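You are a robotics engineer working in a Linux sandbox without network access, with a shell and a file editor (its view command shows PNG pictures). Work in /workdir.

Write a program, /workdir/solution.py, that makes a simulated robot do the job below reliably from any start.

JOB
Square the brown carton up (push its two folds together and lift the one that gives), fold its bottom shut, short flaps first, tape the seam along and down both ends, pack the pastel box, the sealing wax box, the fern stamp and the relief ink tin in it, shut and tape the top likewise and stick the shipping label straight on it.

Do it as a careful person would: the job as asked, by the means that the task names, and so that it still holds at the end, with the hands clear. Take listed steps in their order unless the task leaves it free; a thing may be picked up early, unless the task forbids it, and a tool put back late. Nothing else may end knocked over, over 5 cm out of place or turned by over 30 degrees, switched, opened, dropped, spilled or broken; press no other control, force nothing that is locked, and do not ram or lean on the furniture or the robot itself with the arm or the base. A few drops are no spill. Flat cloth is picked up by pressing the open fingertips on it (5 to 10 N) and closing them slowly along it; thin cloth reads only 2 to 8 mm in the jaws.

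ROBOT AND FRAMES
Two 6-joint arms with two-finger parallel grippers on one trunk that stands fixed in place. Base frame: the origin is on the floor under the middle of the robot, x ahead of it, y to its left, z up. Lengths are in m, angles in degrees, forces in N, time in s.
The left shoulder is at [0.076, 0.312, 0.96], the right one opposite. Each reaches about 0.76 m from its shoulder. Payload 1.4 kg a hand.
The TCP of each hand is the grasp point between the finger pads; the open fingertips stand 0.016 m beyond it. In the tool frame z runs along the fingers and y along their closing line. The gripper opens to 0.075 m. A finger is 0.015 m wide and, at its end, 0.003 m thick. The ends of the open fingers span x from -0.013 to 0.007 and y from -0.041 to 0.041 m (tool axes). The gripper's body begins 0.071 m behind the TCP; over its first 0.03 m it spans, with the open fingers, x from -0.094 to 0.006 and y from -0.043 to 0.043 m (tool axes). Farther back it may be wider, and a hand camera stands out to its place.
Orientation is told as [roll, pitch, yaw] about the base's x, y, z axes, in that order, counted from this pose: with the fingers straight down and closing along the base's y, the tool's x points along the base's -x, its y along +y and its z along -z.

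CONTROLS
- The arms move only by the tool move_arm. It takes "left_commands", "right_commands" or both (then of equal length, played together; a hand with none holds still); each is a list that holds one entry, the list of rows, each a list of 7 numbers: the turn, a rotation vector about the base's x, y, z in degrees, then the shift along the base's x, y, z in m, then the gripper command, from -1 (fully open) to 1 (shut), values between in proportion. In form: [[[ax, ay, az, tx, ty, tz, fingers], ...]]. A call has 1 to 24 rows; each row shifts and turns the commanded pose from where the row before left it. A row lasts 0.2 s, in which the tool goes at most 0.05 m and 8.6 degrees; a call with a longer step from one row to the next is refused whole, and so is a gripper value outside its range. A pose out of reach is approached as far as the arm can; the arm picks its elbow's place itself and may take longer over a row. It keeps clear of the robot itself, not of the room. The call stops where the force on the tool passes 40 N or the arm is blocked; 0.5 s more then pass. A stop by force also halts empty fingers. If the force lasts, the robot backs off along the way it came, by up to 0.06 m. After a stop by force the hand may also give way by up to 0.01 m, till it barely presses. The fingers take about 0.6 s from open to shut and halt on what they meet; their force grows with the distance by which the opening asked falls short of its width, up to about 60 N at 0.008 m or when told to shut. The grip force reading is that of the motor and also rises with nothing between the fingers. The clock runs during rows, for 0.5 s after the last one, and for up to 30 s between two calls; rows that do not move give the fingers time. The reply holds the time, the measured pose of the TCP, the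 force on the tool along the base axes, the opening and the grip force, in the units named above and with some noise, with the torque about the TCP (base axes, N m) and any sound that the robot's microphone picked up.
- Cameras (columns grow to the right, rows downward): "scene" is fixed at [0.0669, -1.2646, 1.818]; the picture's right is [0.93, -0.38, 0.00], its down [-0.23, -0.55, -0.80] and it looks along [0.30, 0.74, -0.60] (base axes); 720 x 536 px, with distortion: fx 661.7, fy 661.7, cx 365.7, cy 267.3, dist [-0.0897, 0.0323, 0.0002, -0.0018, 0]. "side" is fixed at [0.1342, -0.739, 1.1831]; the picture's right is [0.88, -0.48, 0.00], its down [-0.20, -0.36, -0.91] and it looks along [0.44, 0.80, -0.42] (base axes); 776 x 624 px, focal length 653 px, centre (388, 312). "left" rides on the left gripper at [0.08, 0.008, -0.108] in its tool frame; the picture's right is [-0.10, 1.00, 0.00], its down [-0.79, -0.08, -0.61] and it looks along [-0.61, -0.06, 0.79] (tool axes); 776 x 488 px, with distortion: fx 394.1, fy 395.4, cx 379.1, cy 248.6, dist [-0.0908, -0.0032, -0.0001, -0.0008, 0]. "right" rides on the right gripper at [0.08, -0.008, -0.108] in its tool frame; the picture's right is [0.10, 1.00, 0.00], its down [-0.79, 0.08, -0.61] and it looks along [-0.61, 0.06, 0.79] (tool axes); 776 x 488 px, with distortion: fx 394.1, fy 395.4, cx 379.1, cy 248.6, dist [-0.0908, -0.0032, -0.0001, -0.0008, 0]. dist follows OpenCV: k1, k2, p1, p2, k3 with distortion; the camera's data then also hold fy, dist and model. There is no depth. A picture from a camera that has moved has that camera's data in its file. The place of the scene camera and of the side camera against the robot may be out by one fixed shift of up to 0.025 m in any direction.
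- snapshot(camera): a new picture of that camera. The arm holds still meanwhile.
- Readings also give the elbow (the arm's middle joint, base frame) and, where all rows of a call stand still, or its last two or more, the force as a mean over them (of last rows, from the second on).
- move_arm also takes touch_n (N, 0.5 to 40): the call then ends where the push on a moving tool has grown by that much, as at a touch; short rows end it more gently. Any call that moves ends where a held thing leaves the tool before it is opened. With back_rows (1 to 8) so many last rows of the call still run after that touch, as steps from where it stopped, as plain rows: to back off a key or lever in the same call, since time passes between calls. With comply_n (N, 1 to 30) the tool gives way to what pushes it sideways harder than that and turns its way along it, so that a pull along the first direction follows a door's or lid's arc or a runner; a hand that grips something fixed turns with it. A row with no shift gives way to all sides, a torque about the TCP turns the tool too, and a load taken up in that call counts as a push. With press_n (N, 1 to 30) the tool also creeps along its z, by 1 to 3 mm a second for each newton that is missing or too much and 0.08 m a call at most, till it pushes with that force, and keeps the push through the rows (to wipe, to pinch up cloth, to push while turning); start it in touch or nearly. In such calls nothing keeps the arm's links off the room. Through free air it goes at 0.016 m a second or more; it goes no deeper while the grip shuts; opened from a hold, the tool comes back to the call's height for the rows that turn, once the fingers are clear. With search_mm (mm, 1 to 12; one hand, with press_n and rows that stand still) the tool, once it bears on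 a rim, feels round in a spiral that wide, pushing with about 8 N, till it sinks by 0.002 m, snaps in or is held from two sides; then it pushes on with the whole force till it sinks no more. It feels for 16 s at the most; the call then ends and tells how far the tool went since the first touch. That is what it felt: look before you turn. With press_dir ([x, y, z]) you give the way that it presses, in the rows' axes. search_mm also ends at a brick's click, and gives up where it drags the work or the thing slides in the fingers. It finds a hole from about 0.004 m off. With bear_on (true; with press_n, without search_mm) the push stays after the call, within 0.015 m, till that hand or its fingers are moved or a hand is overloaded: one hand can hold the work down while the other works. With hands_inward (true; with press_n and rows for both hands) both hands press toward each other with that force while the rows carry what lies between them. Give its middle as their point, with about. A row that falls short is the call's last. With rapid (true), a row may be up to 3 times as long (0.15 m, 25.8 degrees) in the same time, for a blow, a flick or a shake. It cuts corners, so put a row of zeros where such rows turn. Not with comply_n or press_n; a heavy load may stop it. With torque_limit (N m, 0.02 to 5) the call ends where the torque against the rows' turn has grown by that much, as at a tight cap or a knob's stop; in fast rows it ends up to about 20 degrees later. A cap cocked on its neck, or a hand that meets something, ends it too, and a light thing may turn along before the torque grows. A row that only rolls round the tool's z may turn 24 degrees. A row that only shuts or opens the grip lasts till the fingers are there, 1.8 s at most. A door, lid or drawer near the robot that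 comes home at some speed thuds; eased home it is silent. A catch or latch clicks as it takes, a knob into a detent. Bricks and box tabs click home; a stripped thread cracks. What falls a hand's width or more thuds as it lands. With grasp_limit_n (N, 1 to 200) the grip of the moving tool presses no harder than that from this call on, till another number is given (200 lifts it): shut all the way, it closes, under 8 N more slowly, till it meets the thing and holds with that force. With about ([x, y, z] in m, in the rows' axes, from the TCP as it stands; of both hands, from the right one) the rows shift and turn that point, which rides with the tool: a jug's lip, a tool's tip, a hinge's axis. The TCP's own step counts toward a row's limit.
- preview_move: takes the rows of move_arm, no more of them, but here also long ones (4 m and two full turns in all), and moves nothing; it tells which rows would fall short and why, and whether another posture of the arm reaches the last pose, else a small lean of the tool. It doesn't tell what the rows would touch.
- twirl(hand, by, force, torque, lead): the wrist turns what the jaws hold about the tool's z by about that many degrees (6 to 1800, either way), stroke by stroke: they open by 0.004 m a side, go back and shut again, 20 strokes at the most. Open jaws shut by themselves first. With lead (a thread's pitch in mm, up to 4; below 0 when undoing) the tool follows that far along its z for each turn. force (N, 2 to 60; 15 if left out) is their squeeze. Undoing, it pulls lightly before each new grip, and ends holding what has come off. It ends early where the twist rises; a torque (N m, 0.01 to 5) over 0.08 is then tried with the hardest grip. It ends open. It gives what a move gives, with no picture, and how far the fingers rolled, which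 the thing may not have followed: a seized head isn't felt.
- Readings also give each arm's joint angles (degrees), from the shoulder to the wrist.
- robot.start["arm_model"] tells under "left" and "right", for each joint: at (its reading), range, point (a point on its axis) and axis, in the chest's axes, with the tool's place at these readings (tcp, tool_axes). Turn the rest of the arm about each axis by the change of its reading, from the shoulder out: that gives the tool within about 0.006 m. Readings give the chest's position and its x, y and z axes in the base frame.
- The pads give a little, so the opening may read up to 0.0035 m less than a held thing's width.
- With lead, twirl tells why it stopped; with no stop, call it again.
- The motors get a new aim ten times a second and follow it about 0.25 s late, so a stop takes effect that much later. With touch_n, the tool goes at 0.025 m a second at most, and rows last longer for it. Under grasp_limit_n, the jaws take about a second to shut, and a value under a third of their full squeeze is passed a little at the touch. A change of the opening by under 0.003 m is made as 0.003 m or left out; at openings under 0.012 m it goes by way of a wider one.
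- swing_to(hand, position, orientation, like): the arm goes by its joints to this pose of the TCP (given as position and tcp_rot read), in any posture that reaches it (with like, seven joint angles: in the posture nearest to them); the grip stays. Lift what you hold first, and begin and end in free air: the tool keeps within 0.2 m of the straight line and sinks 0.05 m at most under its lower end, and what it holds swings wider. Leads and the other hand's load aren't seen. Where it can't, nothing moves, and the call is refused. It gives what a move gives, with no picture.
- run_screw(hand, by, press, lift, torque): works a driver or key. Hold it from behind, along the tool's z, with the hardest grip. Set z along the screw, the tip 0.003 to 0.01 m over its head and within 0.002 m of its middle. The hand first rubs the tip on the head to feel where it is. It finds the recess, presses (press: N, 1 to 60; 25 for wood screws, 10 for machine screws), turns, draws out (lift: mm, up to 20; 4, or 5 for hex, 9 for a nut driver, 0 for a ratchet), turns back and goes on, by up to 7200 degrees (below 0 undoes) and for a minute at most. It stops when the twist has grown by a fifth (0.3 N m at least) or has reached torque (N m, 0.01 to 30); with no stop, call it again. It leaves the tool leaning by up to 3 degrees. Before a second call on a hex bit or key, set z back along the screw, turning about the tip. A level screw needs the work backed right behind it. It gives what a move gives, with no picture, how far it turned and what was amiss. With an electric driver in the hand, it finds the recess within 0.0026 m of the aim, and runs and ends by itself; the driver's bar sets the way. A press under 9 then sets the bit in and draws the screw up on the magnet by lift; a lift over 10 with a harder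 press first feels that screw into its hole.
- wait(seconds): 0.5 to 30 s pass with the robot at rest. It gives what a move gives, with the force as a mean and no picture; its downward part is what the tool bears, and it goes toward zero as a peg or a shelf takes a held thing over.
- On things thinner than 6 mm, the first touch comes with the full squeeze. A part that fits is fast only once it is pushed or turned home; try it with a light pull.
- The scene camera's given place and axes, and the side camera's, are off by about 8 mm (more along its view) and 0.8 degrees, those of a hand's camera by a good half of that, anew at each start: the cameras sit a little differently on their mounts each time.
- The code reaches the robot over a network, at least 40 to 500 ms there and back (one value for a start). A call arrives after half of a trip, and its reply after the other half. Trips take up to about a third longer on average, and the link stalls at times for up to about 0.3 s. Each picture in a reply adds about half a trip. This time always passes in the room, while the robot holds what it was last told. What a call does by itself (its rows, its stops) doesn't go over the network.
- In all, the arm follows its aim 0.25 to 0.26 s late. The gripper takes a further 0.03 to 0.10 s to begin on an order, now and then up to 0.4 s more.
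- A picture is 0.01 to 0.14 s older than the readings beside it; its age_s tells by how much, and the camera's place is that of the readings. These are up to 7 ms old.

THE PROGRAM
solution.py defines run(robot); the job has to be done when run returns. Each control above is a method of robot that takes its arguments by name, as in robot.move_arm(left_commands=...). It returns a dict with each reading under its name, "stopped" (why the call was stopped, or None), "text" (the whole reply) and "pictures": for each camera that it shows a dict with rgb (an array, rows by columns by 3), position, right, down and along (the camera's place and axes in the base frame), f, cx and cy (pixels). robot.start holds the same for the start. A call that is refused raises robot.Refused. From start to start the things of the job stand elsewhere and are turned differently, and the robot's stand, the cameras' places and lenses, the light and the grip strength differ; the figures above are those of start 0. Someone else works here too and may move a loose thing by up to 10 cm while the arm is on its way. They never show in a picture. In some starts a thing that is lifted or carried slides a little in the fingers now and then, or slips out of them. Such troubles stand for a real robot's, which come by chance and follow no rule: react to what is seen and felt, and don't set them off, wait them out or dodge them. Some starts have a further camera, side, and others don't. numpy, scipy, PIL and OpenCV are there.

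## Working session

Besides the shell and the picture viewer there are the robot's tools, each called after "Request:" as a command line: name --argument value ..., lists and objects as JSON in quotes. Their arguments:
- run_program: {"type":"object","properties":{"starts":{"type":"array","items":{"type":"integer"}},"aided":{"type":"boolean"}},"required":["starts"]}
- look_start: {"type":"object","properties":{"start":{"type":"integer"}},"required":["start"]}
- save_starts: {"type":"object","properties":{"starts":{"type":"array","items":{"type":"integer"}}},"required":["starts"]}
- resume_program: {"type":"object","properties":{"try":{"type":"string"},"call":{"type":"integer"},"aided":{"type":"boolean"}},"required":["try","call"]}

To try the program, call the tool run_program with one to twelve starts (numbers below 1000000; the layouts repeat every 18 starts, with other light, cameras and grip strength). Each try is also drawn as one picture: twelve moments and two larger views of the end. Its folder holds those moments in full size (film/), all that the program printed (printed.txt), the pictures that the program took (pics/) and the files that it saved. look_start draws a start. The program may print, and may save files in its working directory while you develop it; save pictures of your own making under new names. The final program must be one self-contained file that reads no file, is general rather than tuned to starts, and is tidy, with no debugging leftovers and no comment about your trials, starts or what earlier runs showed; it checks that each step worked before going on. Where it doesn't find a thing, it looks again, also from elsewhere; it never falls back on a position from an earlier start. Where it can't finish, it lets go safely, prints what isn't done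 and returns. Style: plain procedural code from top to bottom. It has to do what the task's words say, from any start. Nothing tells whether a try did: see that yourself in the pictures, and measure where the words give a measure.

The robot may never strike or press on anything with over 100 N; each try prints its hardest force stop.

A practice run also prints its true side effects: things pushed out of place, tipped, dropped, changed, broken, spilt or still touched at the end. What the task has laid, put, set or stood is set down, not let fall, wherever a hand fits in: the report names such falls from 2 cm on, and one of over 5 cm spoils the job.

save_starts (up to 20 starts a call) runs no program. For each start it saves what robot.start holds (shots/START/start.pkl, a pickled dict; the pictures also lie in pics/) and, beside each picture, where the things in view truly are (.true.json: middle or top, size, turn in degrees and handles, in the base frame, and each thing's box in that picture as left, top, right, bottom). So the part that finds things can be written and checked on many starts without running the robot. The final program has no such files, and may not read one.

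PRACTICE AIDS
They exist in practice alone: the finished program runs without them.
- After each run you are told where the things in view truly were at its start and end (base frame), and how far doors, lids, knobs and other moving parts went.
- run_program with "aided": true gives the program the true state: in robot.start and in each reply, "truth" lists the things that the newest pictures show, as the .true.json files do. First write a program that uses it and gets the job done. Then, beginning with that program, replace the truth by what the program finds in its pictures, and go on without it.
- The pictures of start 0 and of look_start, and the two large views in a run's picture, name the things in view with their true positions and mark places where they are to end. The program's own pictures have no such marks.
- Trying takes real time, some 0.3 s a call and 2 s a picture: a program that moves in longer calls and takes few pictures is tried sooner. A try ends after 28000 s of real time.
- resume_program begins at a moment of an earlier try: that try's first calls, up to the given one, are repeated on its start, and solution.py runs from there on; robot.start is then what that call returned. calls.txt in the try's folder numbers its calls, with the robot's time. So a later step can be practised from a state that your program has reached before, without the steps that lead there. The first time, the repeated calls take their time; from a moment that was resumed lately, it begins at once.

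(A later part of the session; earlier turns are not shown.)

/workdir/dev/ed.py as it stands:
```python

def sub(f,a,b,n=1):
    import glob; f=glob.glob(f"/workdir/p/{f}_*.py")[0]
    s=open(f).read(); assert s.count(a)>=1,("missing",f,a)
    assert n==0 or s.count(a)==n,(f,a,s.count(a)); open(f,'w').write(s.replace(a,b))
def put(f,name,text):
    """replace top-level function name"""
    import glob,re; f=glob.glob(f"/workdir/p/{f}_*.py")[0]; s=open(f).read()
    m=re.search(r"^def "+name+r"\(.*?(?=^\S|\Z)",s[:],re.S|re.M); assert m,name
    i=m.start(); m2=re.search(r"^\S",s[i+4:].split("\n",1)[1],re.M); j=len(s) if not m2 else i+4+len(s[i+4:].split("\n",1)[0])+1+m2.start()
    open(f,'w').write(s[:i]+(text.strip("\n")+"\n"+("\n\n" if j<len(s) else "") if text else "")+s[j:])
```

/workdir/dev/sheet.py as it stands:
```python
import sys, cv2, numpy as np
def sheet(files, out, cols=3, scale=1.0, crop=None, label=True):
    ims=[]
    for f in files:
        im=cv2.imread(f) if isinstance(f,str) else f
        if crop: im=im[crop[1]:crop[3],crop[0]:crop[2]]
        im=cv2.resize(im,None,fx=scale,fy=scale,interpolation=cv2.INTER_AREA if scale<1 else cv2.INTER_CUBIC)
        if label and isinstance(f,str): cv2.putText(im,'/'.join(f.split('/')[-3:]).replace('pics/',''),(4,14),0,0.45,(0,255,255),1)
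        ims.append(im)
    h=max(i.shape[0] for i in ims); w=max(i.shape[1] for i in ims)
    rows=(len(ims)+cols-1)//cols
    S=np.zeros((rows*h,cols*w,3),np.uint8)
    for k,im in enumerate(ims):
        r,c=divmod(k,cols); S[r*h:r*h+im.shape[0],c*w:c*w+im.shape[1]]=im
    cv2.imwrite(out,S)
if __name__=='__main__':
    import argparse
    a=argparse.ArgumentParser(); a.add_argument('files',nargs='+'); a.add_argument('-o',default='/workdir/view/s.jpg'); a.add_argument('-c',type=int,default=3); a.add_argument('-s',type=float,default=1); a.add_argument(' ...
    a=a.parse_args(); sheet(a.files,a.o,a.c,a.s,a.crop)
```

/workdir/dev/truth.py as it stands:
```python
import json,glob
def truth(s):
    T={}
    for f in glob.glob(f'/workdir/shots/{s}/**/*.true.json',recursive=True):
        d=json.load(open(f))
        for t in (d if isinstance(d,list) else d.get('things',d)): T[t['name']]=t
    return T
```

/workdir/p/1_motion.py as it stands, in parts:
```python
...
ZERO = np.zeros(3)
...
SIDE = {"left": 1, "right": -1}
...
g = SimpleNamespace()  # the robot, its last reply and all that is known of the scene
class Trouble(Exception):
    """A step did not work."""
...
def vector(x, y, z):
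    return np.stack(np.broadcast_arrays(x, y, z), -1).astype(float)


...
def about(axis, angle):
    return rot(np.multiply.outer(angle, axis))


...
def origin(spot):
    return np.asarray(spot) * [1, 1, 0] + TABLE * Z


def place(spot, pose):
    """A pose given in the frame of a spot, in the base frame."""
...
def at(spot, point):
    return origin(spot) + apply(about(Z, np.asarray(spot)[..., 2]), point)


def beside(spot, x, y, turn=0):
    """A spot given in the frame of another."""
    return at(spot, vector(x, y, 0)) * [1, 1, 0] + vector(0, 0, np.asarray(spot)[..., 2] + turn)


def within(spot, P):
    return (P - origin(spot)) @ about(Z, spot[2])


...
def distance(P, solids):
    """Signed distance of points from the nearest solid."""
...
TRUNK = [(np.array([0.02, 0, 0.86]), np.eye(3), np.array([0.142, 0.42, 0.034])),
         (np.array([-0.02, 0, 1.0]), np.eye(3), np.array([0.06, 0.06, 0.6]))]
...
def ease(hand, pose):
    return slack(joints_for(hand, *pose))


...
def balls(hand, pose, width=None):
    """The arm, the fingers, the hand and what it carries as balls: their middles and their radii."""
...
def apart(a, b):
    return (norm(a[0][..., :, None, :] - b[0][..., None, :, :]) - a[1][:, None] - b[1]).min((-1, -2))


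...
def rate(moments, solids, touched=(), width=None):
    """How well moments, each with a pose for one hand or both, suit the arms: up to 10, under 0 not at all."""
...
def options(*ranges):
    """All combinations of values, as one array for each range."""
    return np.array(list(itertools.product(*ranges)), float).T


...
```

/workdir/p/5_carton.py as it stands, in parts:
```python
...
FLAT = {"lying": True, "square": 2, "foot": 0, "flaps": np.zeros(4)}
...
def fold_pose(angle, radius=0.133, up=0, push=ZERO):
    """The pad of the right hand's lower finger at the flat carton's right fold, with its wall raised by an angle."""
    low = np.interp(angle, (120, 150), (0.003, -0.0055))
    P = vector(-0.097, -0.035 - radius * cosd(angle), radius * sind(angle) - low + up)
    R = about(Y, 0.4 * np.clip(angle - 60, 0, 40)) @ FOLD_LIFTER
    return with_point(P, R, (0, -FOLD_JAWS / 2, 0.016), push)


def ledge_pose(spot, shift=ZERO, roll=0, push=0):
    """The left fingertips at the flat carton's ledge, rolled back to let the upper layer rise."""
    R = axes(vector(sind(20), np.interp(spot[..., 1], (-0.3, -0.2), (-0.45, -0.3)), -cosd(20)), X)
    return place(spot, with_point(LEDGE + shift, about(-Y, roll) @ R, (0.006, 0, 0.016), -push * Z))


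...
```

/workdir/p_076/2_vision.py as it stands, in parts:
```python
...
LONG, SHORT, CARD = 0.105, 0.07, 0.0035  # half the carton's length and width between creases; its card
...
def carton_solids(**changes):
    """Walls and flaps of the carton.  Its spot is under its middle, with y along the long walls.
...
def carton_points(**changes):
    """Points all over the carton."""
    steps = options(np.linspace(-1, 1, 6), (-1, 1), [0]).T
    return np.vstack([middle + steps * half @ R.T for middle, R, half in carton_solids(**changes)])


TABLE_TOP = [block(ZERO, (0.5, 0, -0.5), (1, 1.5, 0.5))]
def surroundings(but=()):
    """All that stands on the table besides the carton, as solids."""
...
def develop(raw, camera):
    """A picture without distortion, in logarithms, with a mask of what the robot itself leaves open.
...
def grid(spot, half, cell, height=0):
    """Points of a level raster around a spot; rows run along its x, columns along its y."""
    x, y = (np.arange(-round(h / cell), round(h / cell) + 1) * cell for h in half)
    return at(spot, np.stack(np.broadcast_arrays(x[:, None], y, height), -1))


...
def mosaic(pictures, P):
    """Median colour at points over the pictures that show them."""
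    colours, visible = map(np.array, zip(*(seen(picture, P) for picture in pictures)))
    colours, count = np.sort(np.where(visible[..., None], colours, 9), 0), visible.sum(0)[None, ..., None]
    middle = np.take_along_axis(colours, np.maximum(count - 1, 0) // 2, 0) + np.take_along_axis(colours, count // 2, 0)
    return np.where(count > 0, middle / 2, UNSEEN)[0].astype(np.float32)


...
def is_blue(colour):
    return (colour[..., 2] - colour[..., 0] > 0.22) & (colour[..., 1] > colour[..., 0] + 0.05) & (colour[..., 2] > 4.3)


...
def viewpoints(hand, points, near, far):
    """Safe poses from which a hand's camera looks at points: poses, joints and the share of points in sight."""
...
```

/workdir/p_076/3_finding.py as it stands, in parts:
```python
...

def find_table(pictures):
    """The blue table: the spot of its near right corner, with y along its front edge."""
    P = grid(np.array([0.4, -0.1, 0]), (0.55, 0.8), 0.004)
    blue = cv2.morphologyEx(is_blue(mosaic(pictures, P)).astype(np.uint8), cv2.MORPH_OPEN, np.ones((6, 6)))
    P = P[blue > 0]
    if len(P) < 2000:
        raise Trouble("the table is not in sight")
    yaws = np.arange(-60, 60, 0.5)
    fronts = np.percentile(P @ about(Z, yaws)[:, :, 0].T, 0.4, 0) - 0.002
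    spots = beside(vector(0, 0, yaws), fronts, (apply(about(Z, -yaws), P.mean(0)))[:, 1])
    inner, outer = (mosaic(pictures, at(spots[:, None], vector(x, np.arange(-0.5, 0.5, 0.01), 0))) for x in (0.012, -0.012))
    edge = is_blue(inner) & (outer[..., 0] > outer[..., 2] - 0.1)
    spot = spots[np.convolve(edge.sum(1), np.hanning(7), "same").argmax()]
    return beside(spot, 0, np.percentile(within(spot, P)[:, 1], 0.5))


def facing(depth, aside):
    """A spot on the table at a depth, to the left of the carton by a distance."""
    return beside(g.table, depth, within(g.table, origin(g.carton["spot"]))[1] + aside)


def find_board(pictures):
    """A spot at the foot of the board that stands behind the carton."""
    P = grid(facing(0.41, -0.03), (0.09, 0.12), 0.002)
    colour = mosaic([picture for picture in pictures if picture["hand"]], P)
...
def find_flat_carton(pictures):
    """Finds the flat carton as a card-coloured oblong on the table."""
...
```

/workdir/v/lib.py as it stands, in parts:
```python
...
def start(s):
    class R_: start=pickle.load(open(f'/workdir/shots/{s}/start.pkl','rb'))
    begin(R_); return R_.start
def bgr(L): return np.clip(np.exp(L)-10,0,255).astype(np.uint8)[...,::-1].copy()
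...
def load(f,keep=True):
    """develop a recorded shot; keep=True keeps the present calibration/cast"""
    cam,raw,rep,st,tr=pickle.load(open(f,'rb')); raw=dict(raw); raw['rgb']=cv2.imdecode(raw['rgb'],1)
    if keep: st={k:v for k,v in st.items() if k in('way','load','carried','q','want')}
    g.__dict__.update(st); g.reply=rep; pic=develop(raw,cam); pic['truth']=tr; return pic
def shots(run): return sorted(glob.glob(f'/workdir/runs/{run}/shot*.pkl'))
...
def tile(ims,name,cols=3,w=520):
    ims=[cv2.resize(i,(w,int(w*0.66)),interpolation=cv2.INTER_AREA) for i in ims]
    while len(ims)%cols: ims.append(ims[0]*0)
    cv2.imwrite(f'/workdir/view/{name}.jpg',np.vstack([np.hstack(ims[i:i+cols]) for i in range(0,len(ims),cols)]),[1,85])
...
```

```bash
cd /workdir; W=175 dev/lg 078_start37 4 4 | head -64 | tail -46; grep -h -A1 "ledge" runs/07[4-8]*/log.txt | grep -c ledge; for r in $(ls runs | grep -E '^07[458]'); do grep -h -B1 -A3 -E "^t.*R .*th1[34][0-9]" runs/$r/log.txt | grep -E "^t[0-9.]* L" | head -1 | cut -c1-120; done
```

```text
t269.8 L 307,-154,743 e-1,-1,0/1 F0,0,2 m18  | c442,-177,726 psi17 th2 
t271.6 L 308,-154,740 e-2,-1,5/1 F1,0,0 m18 
   ledge 0.009497175169572747 -0.0005870366760323316 0.0031347162007759888
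t273.4 L 304,-155,737 e-4,-1,4/1 F1,0,-10 m18 
   LOCATED 444,-179,17 sq2 fl0,0,0,0 moved8 err 1,-2,0.5 th2
t278.6 R 406,-383,745 e3,-1,0/0 F0,0,-1 m27 w43.7 
t279.6 R 406,-383,745 e3,-1,0/1 F0,1,-2 m27 w43.8 
t280.6 R 403,-382,745 e1,0,0/0 F-1,1,-1 m27 w43.8 
t283.6 R 395,-357,745 e0,2,2/0 F-1,3,-1 m32 w44.0 
t284.8 L 303,-155,737 e-4,-1,3/0 F1,0,-11 m18 R 394,-357,750 e0,1,-3/1 F-2,4,1 m32 w44.2  | c442,-177,728 psi17 th3 
t286.8 L 302,-155,736 e-3,0,4/0 F1,0,-11 m18 R 392,-348,790 e1,-1,-4/0 F-2,4,0 m29 w44.2  | c441,-173,748 psi17 th20 
t291.1 L 302,-155,736 e-3,0,3/0 F1,0,-11 m18 R 367,-259,868 e1,-7,-3/2 F-1,3,0 m20 w44.0  | c428,-128,791 psi17 th74 rb5
t294.9 L 301,-155,736 e-3,0,4/2 F0,0,-7 m18 R 340,-157,849 e0,-1,0/0 F-1,2,-1 m26 w43.8  | c411,-70,781 psi17 th125 rb5
t296.1 L 301,-152,744 e2,5,1/1 F-2,0,4 m18  | c412,-66,782 psi15 th123 rb3
t298.0 L 323,-102,771 e-4,0,-5/3 F-1,0,5 m31  | c429,-59,785 psi8 th118 
   TEXT ['the left forearm leant on something, up to 5 N']
t300.1 R 334,-127,828 e4,-3,7/1 F-3,4,-9 m35 w43.8  | c428,-44,774 psi9 th134 bb3
   TEXT ['the left forearm leant on something, up to 4 N']
   TEXT ['right hand out of reach, approached as far as the arm can: row 1 (row 1: the arm would meet the other arm; short by 0.027 m and 2.0 degrees)']
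t304.9 R 333,-127,827 e0,0,0/0 F-1,1,-2 m33 w43.8 
FAIL Traceback (most recent call last):
<run_path>.Trouble: an arm fell short of its way: out of reach
RETRY square_up an arm fell short of its way: out of reach
   TEXT ['left hand out of reach, approached as far as the arm can: row 1 (row 1: the arm would meet the other arm; short by 0.012 m and 3.0 degrees)']
t305.9 L 320,-93,768 e0,0,0/0 F0,0,0 m31 
t307.3 L 319,-93,767 e-1,0,-1/0 F0,0,0 m31 w11.8  | c430,-42,774 psi9 th134 bb3
   TEXT ['left hand out of reach, approached as far as the arm can: row 1 (row 1: the arm would meet the other arm; short by 0.023 m and 1.0 degrees)']
t310.2 L 319,-93,767 e0,0,0/0 F1,0,-1 m31 w11.8 
   TEXT ['right hand out of reach, approached as far as the arm can: row 1 (row 1: the arm would meet the other arm; short by 0.006 m and 2.0 degrees)']
t311.2 R 334,-127,826 e0,0,0/0 F0,0,0 m34 w43.8 
   TEXT ['the left forearm leant on something, up to 6 N']
t312.6 R 333,-128,825 e-1,-1,-2/0 F1,0,1 m34 w56.0 
   TEXT ['the left forearm leant on something, up to 5 N']
t316.1 R 372,-126,823 e-21,1,-12/5 F5,-3,8 m22 w55.8  | c451,-28,773 psi17 th135 bb4
   SWING right
t318.1 R 388,-130,831 e-5,-3,-5/2 F1,0,1 m22 w55.8  | c456,-30,776 psi19 th131 
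t319.2 L 330,-100,772 e9,-6,4/3 F-2,1,1 m32 w12.0 
t320.6 L 331,-100,772 e9,-5,4/3 F-2,1,1 m32 w24.0 
t324.2 L 330,-85,832 e8,-9,8/3 F-2,1,1 m34 w23.8  | c455,-30,776 psi19 th131 
   SWING left
t326.2 L 322,-74,825 e0,1,1/0 F0,0,0 m34 w24.0  | c456,-30,776 psi19 th131 
t330.6 L 289,299,991 e-1,-1,1/0 F0,0,0 m20  | c366,100,808 psi-36 th87 tilt7 bb-39 bt-8
t332.0 R 413,-124,923 e1,-2,0/0 F0,1,-1 m22 w55.8 
t335.8 R 137,-518,993 e-2,-2,3/1 F0,0,-2 m16  | c366,100,808 psi-36 th87 tilt7 bb-39 bt-8 lt12
t338.8 L 348,50,1111 e0,1,-1/1 F0,-1,0 m10 
t356.0 L 327,31,1135 e0,0,0/0 F0,1,0 m16 
11
t277.6 L 334,-152,752 e-1,-1,0/0 F0,0,0 m24  | c493,-19,782 psi8 th124 rb4
t300.7 L 321,-165,772 e0,2,-4/0 F0,0,0 m32  | c455,-182,781 psi-0 th124 rb4
t453.6 L 374,-154,770 e2,1,-4/0 F-1,1,1 m35  | c544,-207,782 psi-19 th123 rb4
t253.0 L 379,28,768 e-1,4,0/0 F-1,0,2 m42 
t282.9 L 320,-52,775 e1,1,-2/0 F0,0,0 m46  | c449,-46,782 psi6 th124 rb4
t486.7 L 403,-85,770 e-1,2,-2/0 F0,0,1 m43  | c579,-159,783 psi-29 th121 rb4
t293.2 L 342,-151,770 e2,-1,-2/1 F0,0,0 m36 
t319.2 L 330,-100,772 e9,-6,4/3 F-2,1,1 m32 w12.0 
t386.2 L 345,-134,768 e-2,1,0/0 F0,0,0 m34  | c530,-132,782 psi-2 th123 rb4
t260.2 L 316,-136,775 e0,1,-3/0 F0,0,0 m44 
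```

```bash
cd /workdir; head -40 runs/078_start47/log.txt | cut -c1-170; cat > v/q5.py <<'EOF'
exec(open('/workdir/v/lib.py').read())
start(11)
fs=shots('078_start47'); pics=[load(f,False) for f in fs]
print(g.table,g.board,g.carton, pics[0]['truth']['brown carton'])
for h in SIDE:
    p,R,q,sh=viewpoints(h,carton_points(),0.33,0.56); print(h,len(q), g.want[h][0])
tile([bgr(p['log']) for p in pics[:1]+pics[-2:]],'t2',3)
EOF
python3 v/q5.py
```

```text
== 1 survey  t=0.0 real=0
t2.0 L 262,417,991 e3,2,1/1 F0,-1,0 m19  | c357,-182,726 psi19 th2 
t3.8 R 285,-342,991 e-1,-2,1/1 F0,0,-1 m19 
   shot 0 scene
t9.0 R 270,-252,1011 e-1,-1,3/1 F0,0,-1 m10 
   shot 1 right
t12.5 R 210,-193,992 e0,1,1/1 F0,0,0 m15 
   shot 2 right
t17.2 R 332,-376,892 e2,-1,-2/0 F0,0,1 m13 
   shot 3 right
t19.6 R 388,-402,935 e2,-1,-4/0 F-1,0,2 m13 
t26.1 R 214,-217,1037 e-1,3,3/1 F-2,-3,3 m11 
   shot 4 right
t28.4 R 224,-119,990 e0,1,-3/1 F0,-1,2 m13 
   shot 5 right
t33.1 R 337,-399,897 e0,-1,-1/0 F-1,0,1 m14 
   shot 6 right
t36.7 R 352,-428,1099 e0,1,0/0 F-1,0,1 m18  | c358,-182,727 psi19 th2 
   shot 7 right
t48.5 R 306,-334,949 e2,0,-1/1 F-1,1,0 m32  | c357,-182,726 psi19 th2 
   shot 8 right
t52.7 R 286,-340,990 e-1,0,0/0 F0,0,2 m19 
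t53.9 L 261,415,990 e2,0,0/1 F0,0,2 m19 
   shot 9 scene
FAIL Traceback (most recent call last):
  File "solution.py", line 2331, in survey
    _survey(); log('table', g.table, 'board', within(g.table, origin(g.board))[0], 'gun', g.gun, 'feeder', g.feeder, 'offsets', *[a['offset'].round(1) for a in g.arm.valu
    ~~~~~~~^^
  File "solution.py", line 1081, in survey
    calibrate(pictures[1:])
    ~~~~~~~~~^^^^^^^^^^^^^^
  File "solution.py", line 903, in calibrate
    mounts = {hand: find_mount([picture for picture in pictures if picture["hand"] == hand]) for hand in SIDE}
                    ~~~~~~~~~~^^^^^^^^^^^^^^^^^^^^^^^^^^^^^^^^^^^^^^^^^^^^^^^^^^^^^^^^^^^^^^
  File "solution.py", line 879, in find_mount
    picture, spread = pictures[0], np.repeat([0.003, 0.4], 3)
                      ~~~~~~~~^^^
IndexError: list index out of range

[ 0.573 -0.837 57.5  ] [ 0.777 -0.517 57.5  ] {'spot': array([ 0.35 , -0.171, 18.5  ]), 'lying': True, 'square': 2, 'foot': 0, 'flaps': array([0., 0., 0., 0.])} {'name': 'brown carton', 'centre': [0.335, -0.116, 0.722], 'size': [0.21, 0.101, 0.004], 'yaw': -71.0, 'tilt': 0, 'foot_top_z': [0.72, 0.723]}
left 0 [0.259 0.415 0.99 ]
right 155 [ 0.287 -0.34   0.99 ]
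```

View /workdir/view/t2.jpg

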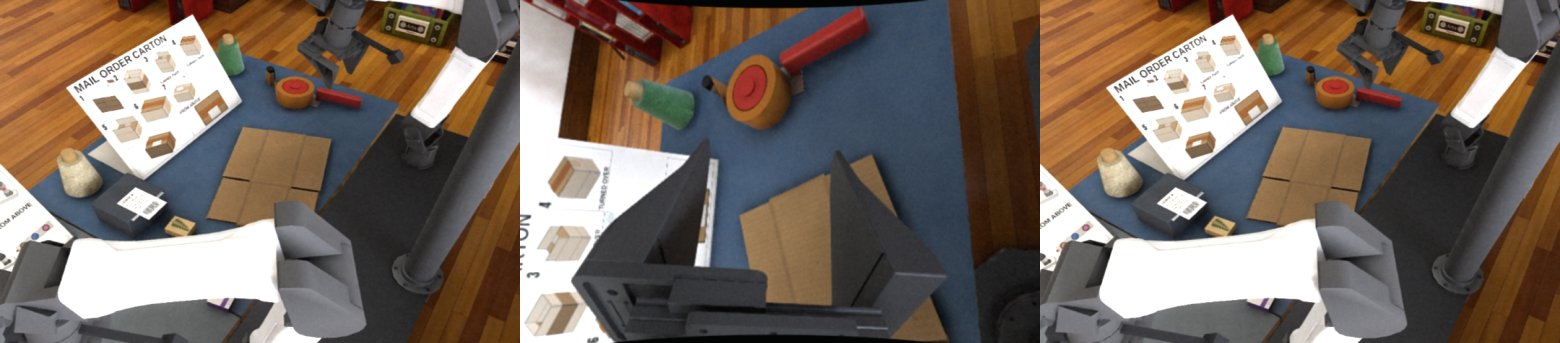

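```bash
cd /workdir; cat > v/q6.py <<'EOF'
exec(open('/workdir/v/lib.py').read())
ims=[]
for s in range(18):
    st=start(s); pics=[develop(st['pictures']['scene'],'scene')]
    tb=find_table(pics); g.table=tb; fl=find_flat_carton(pics); print(s,tb,fl,truth(s)['brown carton']['yaw']+90)
    im=bgr(mosaic(pics,grid(np.array([0.4,-0.1,0]),(0.55,0.8),0.004)))[::-1,::-1].copy(); ims.append(im)
start(11); pics=[load(shots('078_start47')[0],False)]; ims.append(bgr(mosaic(pics,grid(np.array([0.4,-0.1,0]),(0.55,0.8),0.004)))[::-1,::-1].copy())
tile(ims,'t2',5,320)
EOF
python3 v/q6.py
```

```text
0 [ 0.37  -0.508  0.   ] [  0.528  -0.099 -21.   ] -21.0
1 [ 0.286 -0.568 -1.   ] [ 0.476 -0.147 20.   ] 19.0
2 [ 0.364 -0.657 -0.5  ] [ 0.503 -0.255 17.5  ] 17.0
3 [ 0.342 -0.719 -3.   ] [ 0.51  -0.325  0.   ] -3.0
4 [ 0.187 -0.609 -3.5  ] [ 0.355 -0.243 -3.5  ] -3.0
5 [ 0.266 -0.516  0.   ] [ 0.421 -0.088 27.   ] 27.0
6 [ 0.26  -0.548 -1.   ] [ 0.366 -0.211  5.   ] 5.0
7 [ 0.284 -0.633 -0.5  ] [  0.458  -0.194 -33.5  ] -33.0
8 [ 0.295 -0.542 -0.5  ] [ 0.49  -0.153 26.5  ] 27.0
9 [ 0.214 -0.604  0.   ] [ 0.321 -0.217 15.   ] 14.0
10 [ 0.254 -0.54   0.   ] [ 0.48  -0.147  6.   ] 5.0
11 [ 0.21  -0.607 -1.   ] [ 0.363 -0.157 20.   ] 19.0
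12 [ 0.286 -0.673 -0.5  ] [ 0.55 -0.2  -0.5 ] -2.0
13 [ -0.043  -0.288 -43.5  ] [  0.394  -0.201 -49.5  ] -52.0
14 [ 0.32 -0.5  -1.  ] [ 0.52  -0.084  5.   ] 4.0
15 [ -0.     -0.149 -51.   ] [  0.392  -0.214 -18.   ] -18.0
16 [ 0.197 -0.642 -1.   ] [ 0.419 -0.232  8.   ] 9.0
17 [  0.075  -0.059 -45.   ] [  0.315  -0.115 -45.   ] -46.0
```

View /workdir/view/t2.jpg

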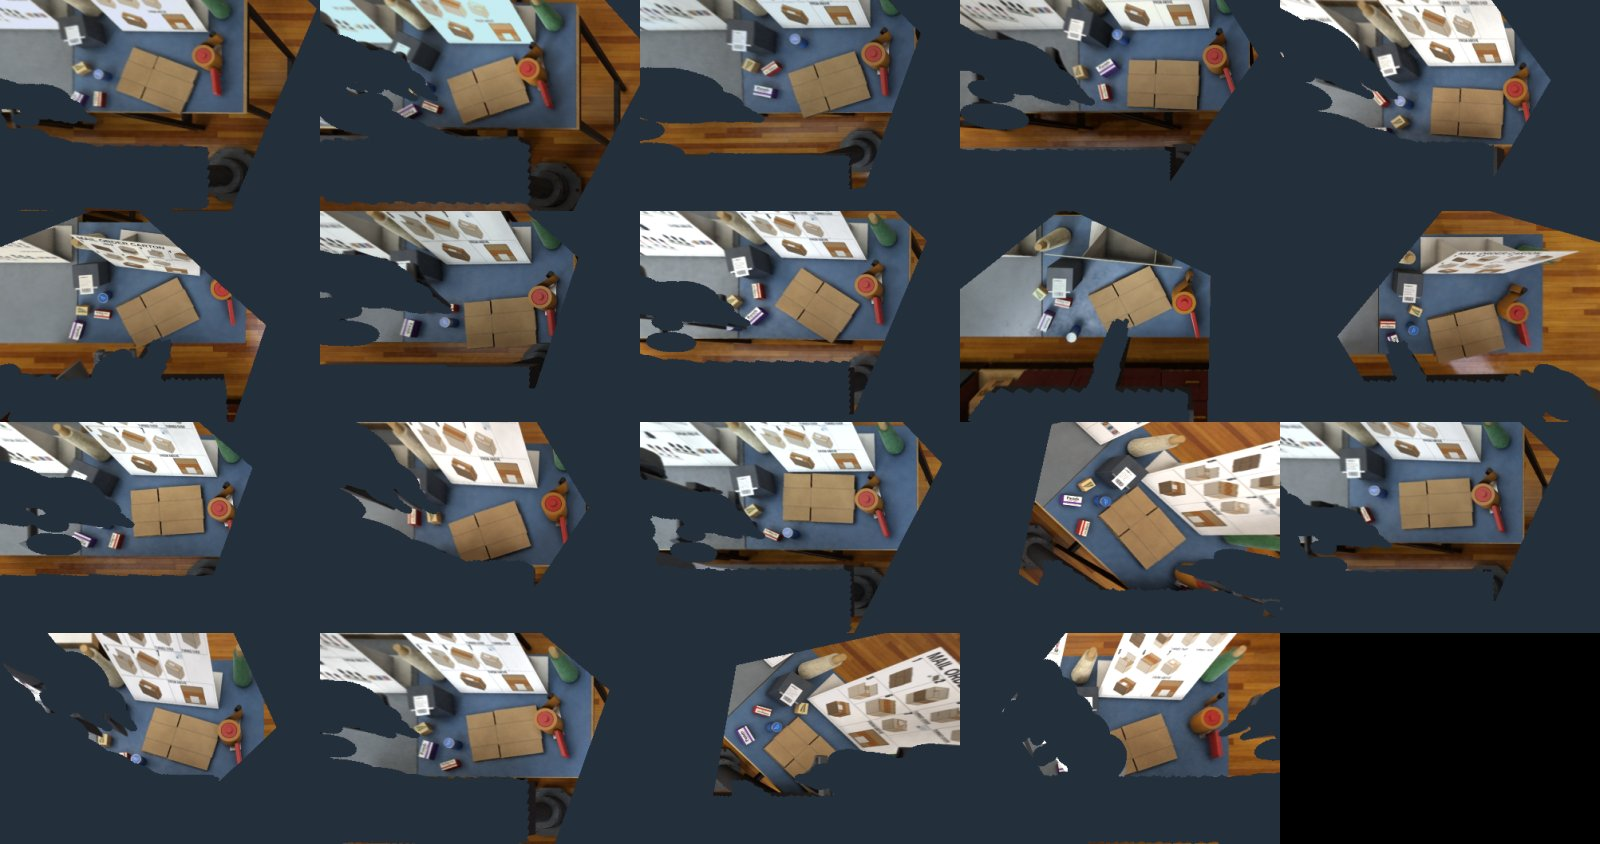

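```bash
cd /workdir; cp -r p p_078; cat > /tmp/e1.py <<'EOF'
exec(open('/workdir/dev/ed.py').read())
put(3,'find_table','''def find_table(pictures):
    """The blue table: the spot of its near right corner, with y along its front edge; and how deep it is free.

    Its turn shows in its front edge and in the foot of the white board that stands on it.
    """
    P = grid(np.array([0.4, -0.1, 0]), (0.55, 0.8), 0.004)
    blue = cv2.morphologyEx(is_blue(mosaic(pictures, P)).astype(np.uint8), cv2.MORPH_OPEN, np.ones((6, 6)))
    P = P[blue > 0]
    if len(P) < 2000:
        raise Trouble("the table is not in sight")
    found = []
    for yaw in np.arange(-60, 60, 1.0):
        depths, widths, _ = (P @ about(Z, yaw)).T
        spot = beside(yaw * Z, np.percentile(depths, 0.4) - 0.002, np.percentile(widths, 0.5))
        raster = at(spot, vector(np.arange(-3, 125)[:, None] * 0.004, np.arange(0, 0.9, 0.01), 0))
        colour = mosaic(pictures, raster)
        blue, white = is_blue(colour), colour.min(-1) > 4.85
        front = (blue[6] & ~white[0] & (colour[0, :, 0] > colour[0, :, 2] - 0.1)).sum()
        foot = (blue[60:-5] & white[65:]).sum(1)
        found.append((front + foot.max(), *spot, 0.238 + 0.004 * foot.argmax() if foot.max() > 12 else 0.38))
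    found = np.array(found)
    _, *spot, depth = found[np.convolve(found[:, 0], np.hanning(7), "same").argmax()]
    return np.array(spot), depth
''')
EOF
python3 /tmp/e1.py; cat > v/q6.py <<'EOF'
exec(open('/workdir/v/lib.py').read())
for s in range(18):
    st=start(s); pics=[develop(st['pictures'][c],c) for c in ('scene','right')]
    t=time.time(); print(s,find_table(pics[:1]),find_table(pics),g.cast['right'],round(time.time()-t,1))
for run in [r for r in sorted(os.listdir('/workdir/runs')) if r[:3] in ('078','074')]:
    start(11); fs=shots(run); n=next((i for i,f in enumerate(fs) if i>0 and pickle.load(open(f,'rb'))[0]=='scene'))
    pics=[load(f,False) for f in fs[:n+1]]; a=find_table(pics[:1]),find_table(pics[:8])
    if len(fs)>n+1:
        load(fs[n+1],False); tb,bd=g.table,within(g.table,origin(g.board))[0]; pics=[load(f) for f in fs[:n+1]]; print(run,a,find_table(pics),'was',tb,round(bd,3))
    else: print(run,a)
EOF
python3 v/q6.py | sed 's/array//g; s/np.float64//g'
```

```text
0 (([ 0.366, -0.504, -1.   ]), (0.418)) (([ 0.365, -0.503, -1.   ]), (0.418)) [-0.101 -0.086 -0.09 ] 2.9
1 (([ 0.286, -0.568, -1.   ]), (0.43)) (([ 0.298, -0.608,  4.   ]), (0.39)) [-0.076 -0.12  -0.146] 2.3
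2 (([ 0.37, -0.66,  0.  ]), (0.434)) (([ 0.362, -0.672,  0.   ]), (0.442)) [ 0.063 -0.036 -0.117] 2.9
3 (([ 0.389, -0.741,  1.   ]), (0.422)) (([ 0.389, -0.753,  1.   ]), (0.41000000000000003)) [0.045 0.06  0.106] 2.9
4 (([ 0.206, -0.623, -1.   ]), (0.398)) (([ 0.23 , -0.675,  5.   ]), (0.402)) [0.037 0.066 0.089] 2.8
5 (([ 0.266, -0.516,  0.   ]), (0.374)) (([ 0.262, -0.515, -1.   ]), (0.37)) [-0.242 -0.218 -0.13 ] 2.8
6 (([ 0.27 , -0.556,  0.   ]), (0.402)) (([ 0.27 , -0.528,  0.   ]), (0.402)) [-0.066 -0.077 -0.135] 2.9
7 (([ 0.28, -0.63, -1.  ]), (0.41000000000000003)) (([ 0.277, -0.608, -4.   ]), (0.398)) [-0.052 -0.017  0.02 ] 3.4
8 (([ 0.298, -0.544,  0.   ]), (0.38)) (([ 0.291, -0.538, -2.   ]), (0.38)) [-0.057 -0.042 -0.01 ] 3.1
9 (([ 0.221, -0.61 ,  1.   ]), (0.406)) (([ 0.221, -0.611,  1.   ]), (0.406)) [-0.012 -0.027  0.   ] 2.9
10 (([ 0.246, -0.532, -1.   ]), (0.418)) (([ 0.246, -0.546, -1.   ]), (0.414)) [-0.032 -0.035 -0.065] 3.4
11 (([ 0.204, -0.595, -3.   ]), (0.386)) (([ 0.236, -0.653,  5.   ]), (0.398)) [0.022 0.025 0.053] 3.3
12 (([ 0.29 , -0.676,  0.   ]), (0.41000000000000003)) (([ 0.29 , -0.672,  0.   ]), (0.406)) [-0.159 -0.174 -0.191] 2.7
13 (([ -0.043,  -0.283, -44.   ]), (0.446)) (([ -0.044,  -0.284, -44.   ]), (0.446)) [-0.223 -0.188 -0.169] 2.4
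14 (([ 0.32, -0.5 , -1.  ]), (0.422)) (([ 0.326, -0.504,  0.   ]), (0.426)) [0.114 0.095 0.085] 2.7
15 (([ 0.166, -0.575, -7.   ]), (0.366)) (([ 0.13 , -0.571, -7.   ]), (0.398)) [-0.094 -0.079 -0.07 ] 2.7
16 (([ 0.197, -0.642, -1.   ]), (0.438)) (([ 0.206, -0.644,  0.   ]), (0.422)) [-0.015 -0.011 -0.015] 2.9
17 (([  0.074,  -0.068, -44.   ]), (0.426)) (([  0.018,  -0.126, -44.   ]), (0.43)) [0.241 0.236 0.235] 3.1
074_start14 ((([ 0.319, -0.5  , -1.   ]), (0.422)), (([ 0.314, -0.496, -2.   ]), (0.426))) (([ 0.31 , -0.532,  0.   ]), (0.414)) was [ 0.31  -0.532  0.   ] 0.412
074_start16 ((([ 0.202, -0.643, -1.   ]), (0.422)), (([ 0.209, -0.638,  1.   ]), (0.414))) (([ 0.21 , -0.636,  0.   ]), (0.422)) was [ 0.21  -0.636  0.   ] 0.422
074_start2 ((([ 0.37, -0.66,  0.  ]), (0.434)), (([ 0.358, -0.676,  0.   ]), (0.41000000000000003))) (([ 0.358, -0.68 ,  0.   ]), (0.418)) was [ 0.358 -0.68   0.   ] 0.422
074_start21 ((([ 0.354, -0.652,  0.   ]), (0.406)), (([ 0.359, -0.664, -1.   ]), (0.426))) (([ 0.366, -0.727,  1.   ]), (0.41000000000000003)) was [ 0.367 -0.729  1.5  ] 0.41
074_start36 ((([ 0.374, -0.532,  0.   ]), (0.406)), (([ 0.344, -0.51 , -1.   ]), (0.39))) (([ 0.362, -0.532,  0.   ]), (0.406)) was [ 0.364 -0.533  0.5  ] 0.412
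074_start5 ((([ 0.266, -0.516,  0.   ]), (0.374)), (([ 0.257, -0.499, -3.   ]), (0.394))) (([ 0.258, -0.528,  0.   ]), (0.374)) was [ 0.258 -0.528  0.   ] 0.368
074_start7 ((([ 0.28, -0.63, -1.  ]), (0.41000000000000003)), (([ 0.303, -0.629, -3.   ]), (0.478))) (([ 0.306, -0.636,  0.   ]), (0.414)) was [ 0.303 -0.635 -0.5  ] 0.412
074_start9 ((([ 0.221, -0.61 ,  1.   ]), (0.406)), (([ 0.198, -0.626, -2.   ]), (0.414))) (([ 0.21 , -0.632,  0.   ]), (0.414)) was [ 0.214 -0.634  0.5  ] 0.418
078_start37 ((([ 0.294, -0.544,  0.   ]), (0.426)), (([ 0.268, -0.578,  2.   ]), (0.406))) (([ 0.262, -0.584,  0.   ]), (0.418)) was [ 0.265 -0.586  0.5  ] 0.418
078_start39 ((([ 0.342, -0.748,  0.   ]), (0.41000000000000003)), (([ 0.314, -0.731, -5.   ]), (0.446))) (([ 0.358, -0.724,  0.   ]), (0.41000000000000003)) was [ 0.361 -0.732  1.   ] 0.41
078_start40 ((([ 0.23 , -0.636,  2.   ]), (0.402)), (([ 0.206, -0.63 ,  1.   ]), (0.402))) (([ 0.218, -0.633,  1.   ]), (0.394)) was [ 0.218 -0.633  1.   ] 0.398
078_start47 ((([ 0.197, -0.625, -2.   ]), (0.39)), (([ 0.195, -0.612, -1.   ]), (0.394)))
```

```bash
cd /workdir; grep -h "spot square" runs/07[4-8]*/log.txt | sort | uniq -c; cat > v/q7.py <<'EOF'
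exec(open('/workdir/v/lib.py').read())
start(0); g.feeder=np.array([2,2,0.])
g.carton={**FLAT,'spot':ZERO}
for spot in ((0.45,-0.18,20),(0.45,-0.18,10),(0.45,-0.18,0),(0.42,-0.2,0),(0.40,-0.22,-10),(0.48,-0.12,5),(0.5,-0.26,-20),(0.37,-0.2,-45)):
    spot=np.array(spot)
    base=rate([{"left": ledge_pose(spot, roll=roll), "right": place(spot, fold_pose(angle, radius))} for angle, radius, roll in ((2, 0.16, 0), (60, 0.133, 13),(125,0.133,16))], TABLE_TOP[:0]+surroundings(), TABLE_TOP, 0.02)
    solids=carton_solids(spot=beside(spot,0,SHORT+0.058),square=146)+carton_solids(spot=beside(spot,0,SHORT+0.04),square=125)
    dx,dy,dz,roll=options((-0.03,-0.02,-0.012,-0.006),(0,0.04,0.07,0.1,0.13),(0.006,0.02,0.04),(8,16,24))
    pose=ledge_pose(spot,vector(dx,dy,dz),roll); R=place(spot,fold_pose(146))
    sc=rate([{'left':pose,'right':R}],solids,TABLE_TOP,0.0)
    arms=apart(balls('left',pose,0),balls('right',R,0.044))
    o=np.argsort(-np.minimum(sc,(arms-0.02)*500))[:4]
    print(spot,'base',base.round(1),[(dx[i],dy[i],dz[i],roll[i],sc[i].round(1),(1000*arms[i]).round()) for i in o])
EOF
python3 v/q7.py | sed 's/np.float64//g; s/(\([-0-9.]*\))/\1/g'
```

```text
      2    spot square the carton up [  0.42  -0.28 -10.  ] 5.0
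      1    spot square the carton up [  0.49  -0.3  -15.  ] 3.9508848520503377
      2    spot square the carton up [  0.5   -0.26 -25.  ] 5.0
      1    spot square the carton up [  0.51  -0.14 -20.  ] 5.0
      1    spot square the carton up [ 0.44 -0.3   0.  ] 5.0
      1    spot square the carton up [ 0.45 -0.16 10.  ] 5.0
      1    spot square the carton up [ 0.45 -0.18 20.  ] 5.0
      1    spot square the carton up [ 0.5  -0.14 10.  ] 5.0
      1    spot square the carton up [ 0.51 -0.24  0.  ] 5.0
[ 0.45 -0.18 20.  ] base 3.3 [(-0.03, 0.0, 0.006, 8.0, -9.0, 29.0), (-0.03, 0.0, 0.02, 8.0, -9.0, 23.0), (-0.03, 0.0, 0.04, 8.0, -9.0, 4.0), (-0.03, 0.04, 0.006, 8.0, -9.0, 49.0)]
[ 0.45 -0.18 10.  ] base 4.4 [(-0.03, 0.0, 0.006, 8.0, -9.0, 32.0), (-0.03, 0.0, 0.02, 8.0, -9.0, 23.0), (-0.03, 0.0, 0.04, 8.0, -9.0, 4.0), (-0.03, 0.0, 0.04, 16.0, -9.0, 16.0)]
[ 0.45 -0.18  0.  ] base 9.2 [(-0.03, 0.0, 0.006, 8.0, -9.0, 32.0), (-0.03, 0.0, 0.006, 16.0, -9.0, 46.0), (-0.03, 0.0, 0.02, 8.0, -9.0, 23.0), (-0.03, 0.0, 0.02, 16.0, -9.0, 33.0)]
[ 0.42 -0.2   0.  ] base -5.8 [(-0.03, 0.0, 0.02, 8.0, -9.0, 23.0), (-0.03, 0.0, 0.04, 8.0, -9.0, 4.0), (-0.03, 0.04, 0.02, 8.0, -9.0, 38.0), (-0.03, 0.04, 0.04, 8.0, -9.0, 21.0)]
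[  0.4   -0.22 -10.  ] base -16.1 [(-0.03, 0.0, 0.02, 8.0, -9.0, 22.0), (-0.03, 0.0, 0.04, 8.0, -9.0, 4.0), (-0.03, 0.04, 0.02, 8.0, -9.0, 39.0), (-0.03, 0.04, 0.006, 8.0, -9.0, 49.0)]
[ 0.48 -0.12  5.  ] base 10.0 [(-0.03, 0.0, 0.006, 8.0, -9.0, 32.0), (-0.03, 0.0, 0.006, 16.0, -9.0, 46.0), (-0.03, 0.0, 0.006, 24.0, -9.0, 59.0), (-0.03, 0.0, 0.02, 8.0, -9.0, 23.0)]
[  0.5   -0.26 -20.  ] base 10.0 [(-0.03, 0.0, 0.006, 8.0, -9.0, 35.0), (-0.03, 0.0, 0.006, 16.0, -9.0, 45.0), (-0.03, 0.0, 0.006, 24.0, -9.0, 58.0), (-0.03, 0.0, 0.02, 8.0, -9.0, 22.0)]
[  0.37  -0.2  -45.  ] base -29.5 [(-0.03, 0.0, 0.006, 8.0, -9.0, 32.0), (-0.03, 0.0, 0.006, 16.0, -9.0, 46.0), (-0.03, 0.0, 0.006, 24.0, -9.0, 59.0), (-0.03, 0.0, 0.02, 8.0, -9.0, 23.0)]
```

```bash
cd /workdir; cat > v/q7.py <<'EOF'
exec(open('/workdir/v/lib.py').read())
start(0); g.feeder=np.array([2,2,0.])
g.carton={**FLAT,'spot':ZERO}
for spot in ((0.45,-0.18,20),(0.45,-0.16,10),(0.44,-0.3,0),(0.42,-0.28,-10),(0.5,-0.14,10),(0.5,-0.26,-25),(0.49,-0.3,-15),(0.51,-0.14,-20)):
    spot=np.array(spot); print(spot)
    solids=carton_solids(spot=beside(spot,0,SHORT+0.058),square=146)+carton_solids(spot=beside(spot,0,SHORT+0.04),square=125)
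    R=place(spot,fold_pose(146))
    for dx,dy,dz,roll in ((-0.008,0,0.008,16),(-0.012,0.03,0.01,16),(-0.012,0.07,0.02,16),(-0.012,0.07,0.04,16),(-0.02,0.07,0.02,10),(-0.012,0.11,0.02,16)):
        pose=ledge_pose(spot,vector(dx,dy,dz),roll); P,r=balls('left',pose,0)
        print('    ',dx,dy,dz,roll,'ease',ease('left',pose).round(),'arms',(1000*apart((P,r),balls('right',R,0.044))).round(),'carton',(1000*(distance(P,solids)-r).min()).round(),'trunk',(1000*(distance(P, TRUNK) - r - np.clip(0.06 - 1.5 * r, -0.005, 0.013))[5:].min()).round())
EOF
python3 v/q7.py
```

```text
[ 0.45 -0.18 20.  ]
     -0.008 0 0.008 16 ease 14.0 arms 28.0 carton 8.0 trunk 1.0
     -0.012 0.03 0.01 16 ease 23.0 arms 44.0 carton 13.0 trunk -13.0
     -0.012 0.07 0.02 16 ease 34.0 arms 51.0 carton 20.0 trunk -27.0
     -0.012 0.07 0.04 16 ease 34.0 arms 41.0 carton 18.0 trunk -29.0
     -0.02 0.07 0.02 10 ease 34.0 arms 50.0 carton 19.0 trunk -25.0
     -0.012 0.11 0.02 16 ease 43.0 arms 58.0 carton 15.0 trunk -38.0
[ 0.45 -0.16 10.  ]
     -0.008 0 0.008 16 ease 34.0 arms 38.0 carton 8.0 trunk 3.0
     -0.012 0.03 0.01 16 ease 41.0 arms 44.0 carton 13.0 trunk -6.0
     -0.012 0.07 0.02 16 ease 50.0 arms 51.0 carton 20.0 trunk -13.0
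     -0.012 0.07 0.04 16 ease 49.0 arms 41.0 carton 18.0 trunk -5.0
     -0.02 0.07 0.02 10 ease 49.0 arms 50.0 carton 19.0 trunk -2.0
     -0.012 0.11 0.02 16 ease 49.0 arms 58.0 carton 15.0 trunk -20.0
[ 0.44 -0.3   0.  ]
     -0.008 0 0.008 16 ease 17.0 arms 38.0 carton 9.0 trunk 5.0
     -0.012 0.03 0.01 16 ease 27.0 arms 43.0 carton 13.0 trunk 1.0
     -0.012 0.07 0.02 16 ease 36.0 arms 55.0 carton 19.0 trunk 2.0
     -0.012 0.07 0.04 16 ease 36.0 arms 50.0 carton 18.0 trunk 7.0
     -0.02 0.07 0.02 10 ease 35.0 arms 53.0 carton 17.0 trunk 11.0
     -0.012 0.11 0.02 16 ease 45.0 arms 63.0 carton 15.0 trunk 2.0
[  0.42  -0.28 -10.  ]
     -0.008 0 0.008 16 ease 33.0 arms 37.0 carton 9.0 trunk 5.0
     -0.012 0.03 0.01 16 ease 40.0 arms 43.0 carton 13.0 trunk 6.0
     -0.012 0.07 0.02 16 ease 47.0 arms 55.0 carton 20.0 trunk 13.0
     -0.012 0.07 0.04 16 ease 47.0 arms 48.0 carton 18.0 trunk 17.0
     -0.02 0.07 0.02 10 ease 46.0 arms 53.0 carton 18.0 trunk 23.0
     -0.012 0.11 0.02 16 ease 54.0 arms 62.0 carton 15.0 trunk 20.0
[ 0.5  -0.14 10.  ]
     -0.008 0 0.008 16 ease 35.0 arms 38.0 carton 8.0 trunk 53.0
     -0.012 0.03 0.01 16 ease 42.0 arms 44.0 carton 13.0 trunk 44.0
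     -0.012 0.07 0.02 16 ease 50.0 arms 51.0 carton 20.0 trunk 37.0
     -0.012 0.07 0.04 16 ease 50.0 arms 41.0 carton 18.0 trunk 40.0
     -0.02 0.07 0.02 10 ease 49.0 arms 50.0 carton 19.0 trunk 46.0
     -0.012 0.11 0.02 16 ease 49.0 arms 58.0 carton 15.0 trunk 30.0
[  0.5   -0.26 -25.  ]
     -0.008 0 0.008 16 ease 35.0 arms 37.0 carton 9.0 trunk 103.0
     -0.012 0.03 0.01 16 ease 39.0 arms 43.0 carton 13.0 trunk 111.0
     -0.012 0.07 0.02 16 ease 43.0 arms 54.0 carton 20.0 trunk 128.0
     -0.012 0.07 0.04 16 ease 43.0 arms 46.0 carton 18.0 trunk 135.0
     -0.02 0.07 0.02 10 ease 40.0 arms 52.0 carton 18.0 trunk 144.0
     -0.012 0.11 0.02 16 ease 46.0 arms 61.0 carton 15.0 trunk 141.0
[  0.49  -0.3  -15.  ]
     -0.008 0 0.008 16 ease 26.0 arms 38.0 carton 9.0 trunk 75.0
     -0.012 0.03 0.01 16 ease 32.0 arms 43.0 carton 13.0 trunk 78.0
     -0.012 0.07 0.02 16 ease 39.0 arms 55.0 carton 19.0 trunk 89.0
     -0.012 0.07 0.04 16 ease 39.0 arms 50.0 carton 18.0 trunk 99.0
     -0.02 0.07 0.02 10 ease 36.0 arms 53.0 carton 17.0 trunk 104.0
     -0.012 0.11 0.02 16 ease 45.0 arms 63.0 carton 15.0 trunk 95.0
[  0.51  -0.14 -20.  ]
     -0.008 0 0.008 16 ease 52.0 arms 38.0 carton 8.0 trunk 90.0
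     -0.012 0.03 0.01 16 ease 52.0 arms 44.0 carton 13.0 trunk 95.0
     -0.012 0.07 0.02 16 ease 48.0 arms 51.0 carton 20.0 trunk 108.0
     -0.012 0.07 0.04 16 ease 48.0 arms 41.0 carton 18.0 trunk 118.0
     -0.02 0.07 0.02 10 ease 50.0 arms 50.0 carton 19.0 trunk 126.0
     -0.012 0.11 0.02 16 ease 44.0 arms 58.0 carton 15.0 trunk 119.0
```

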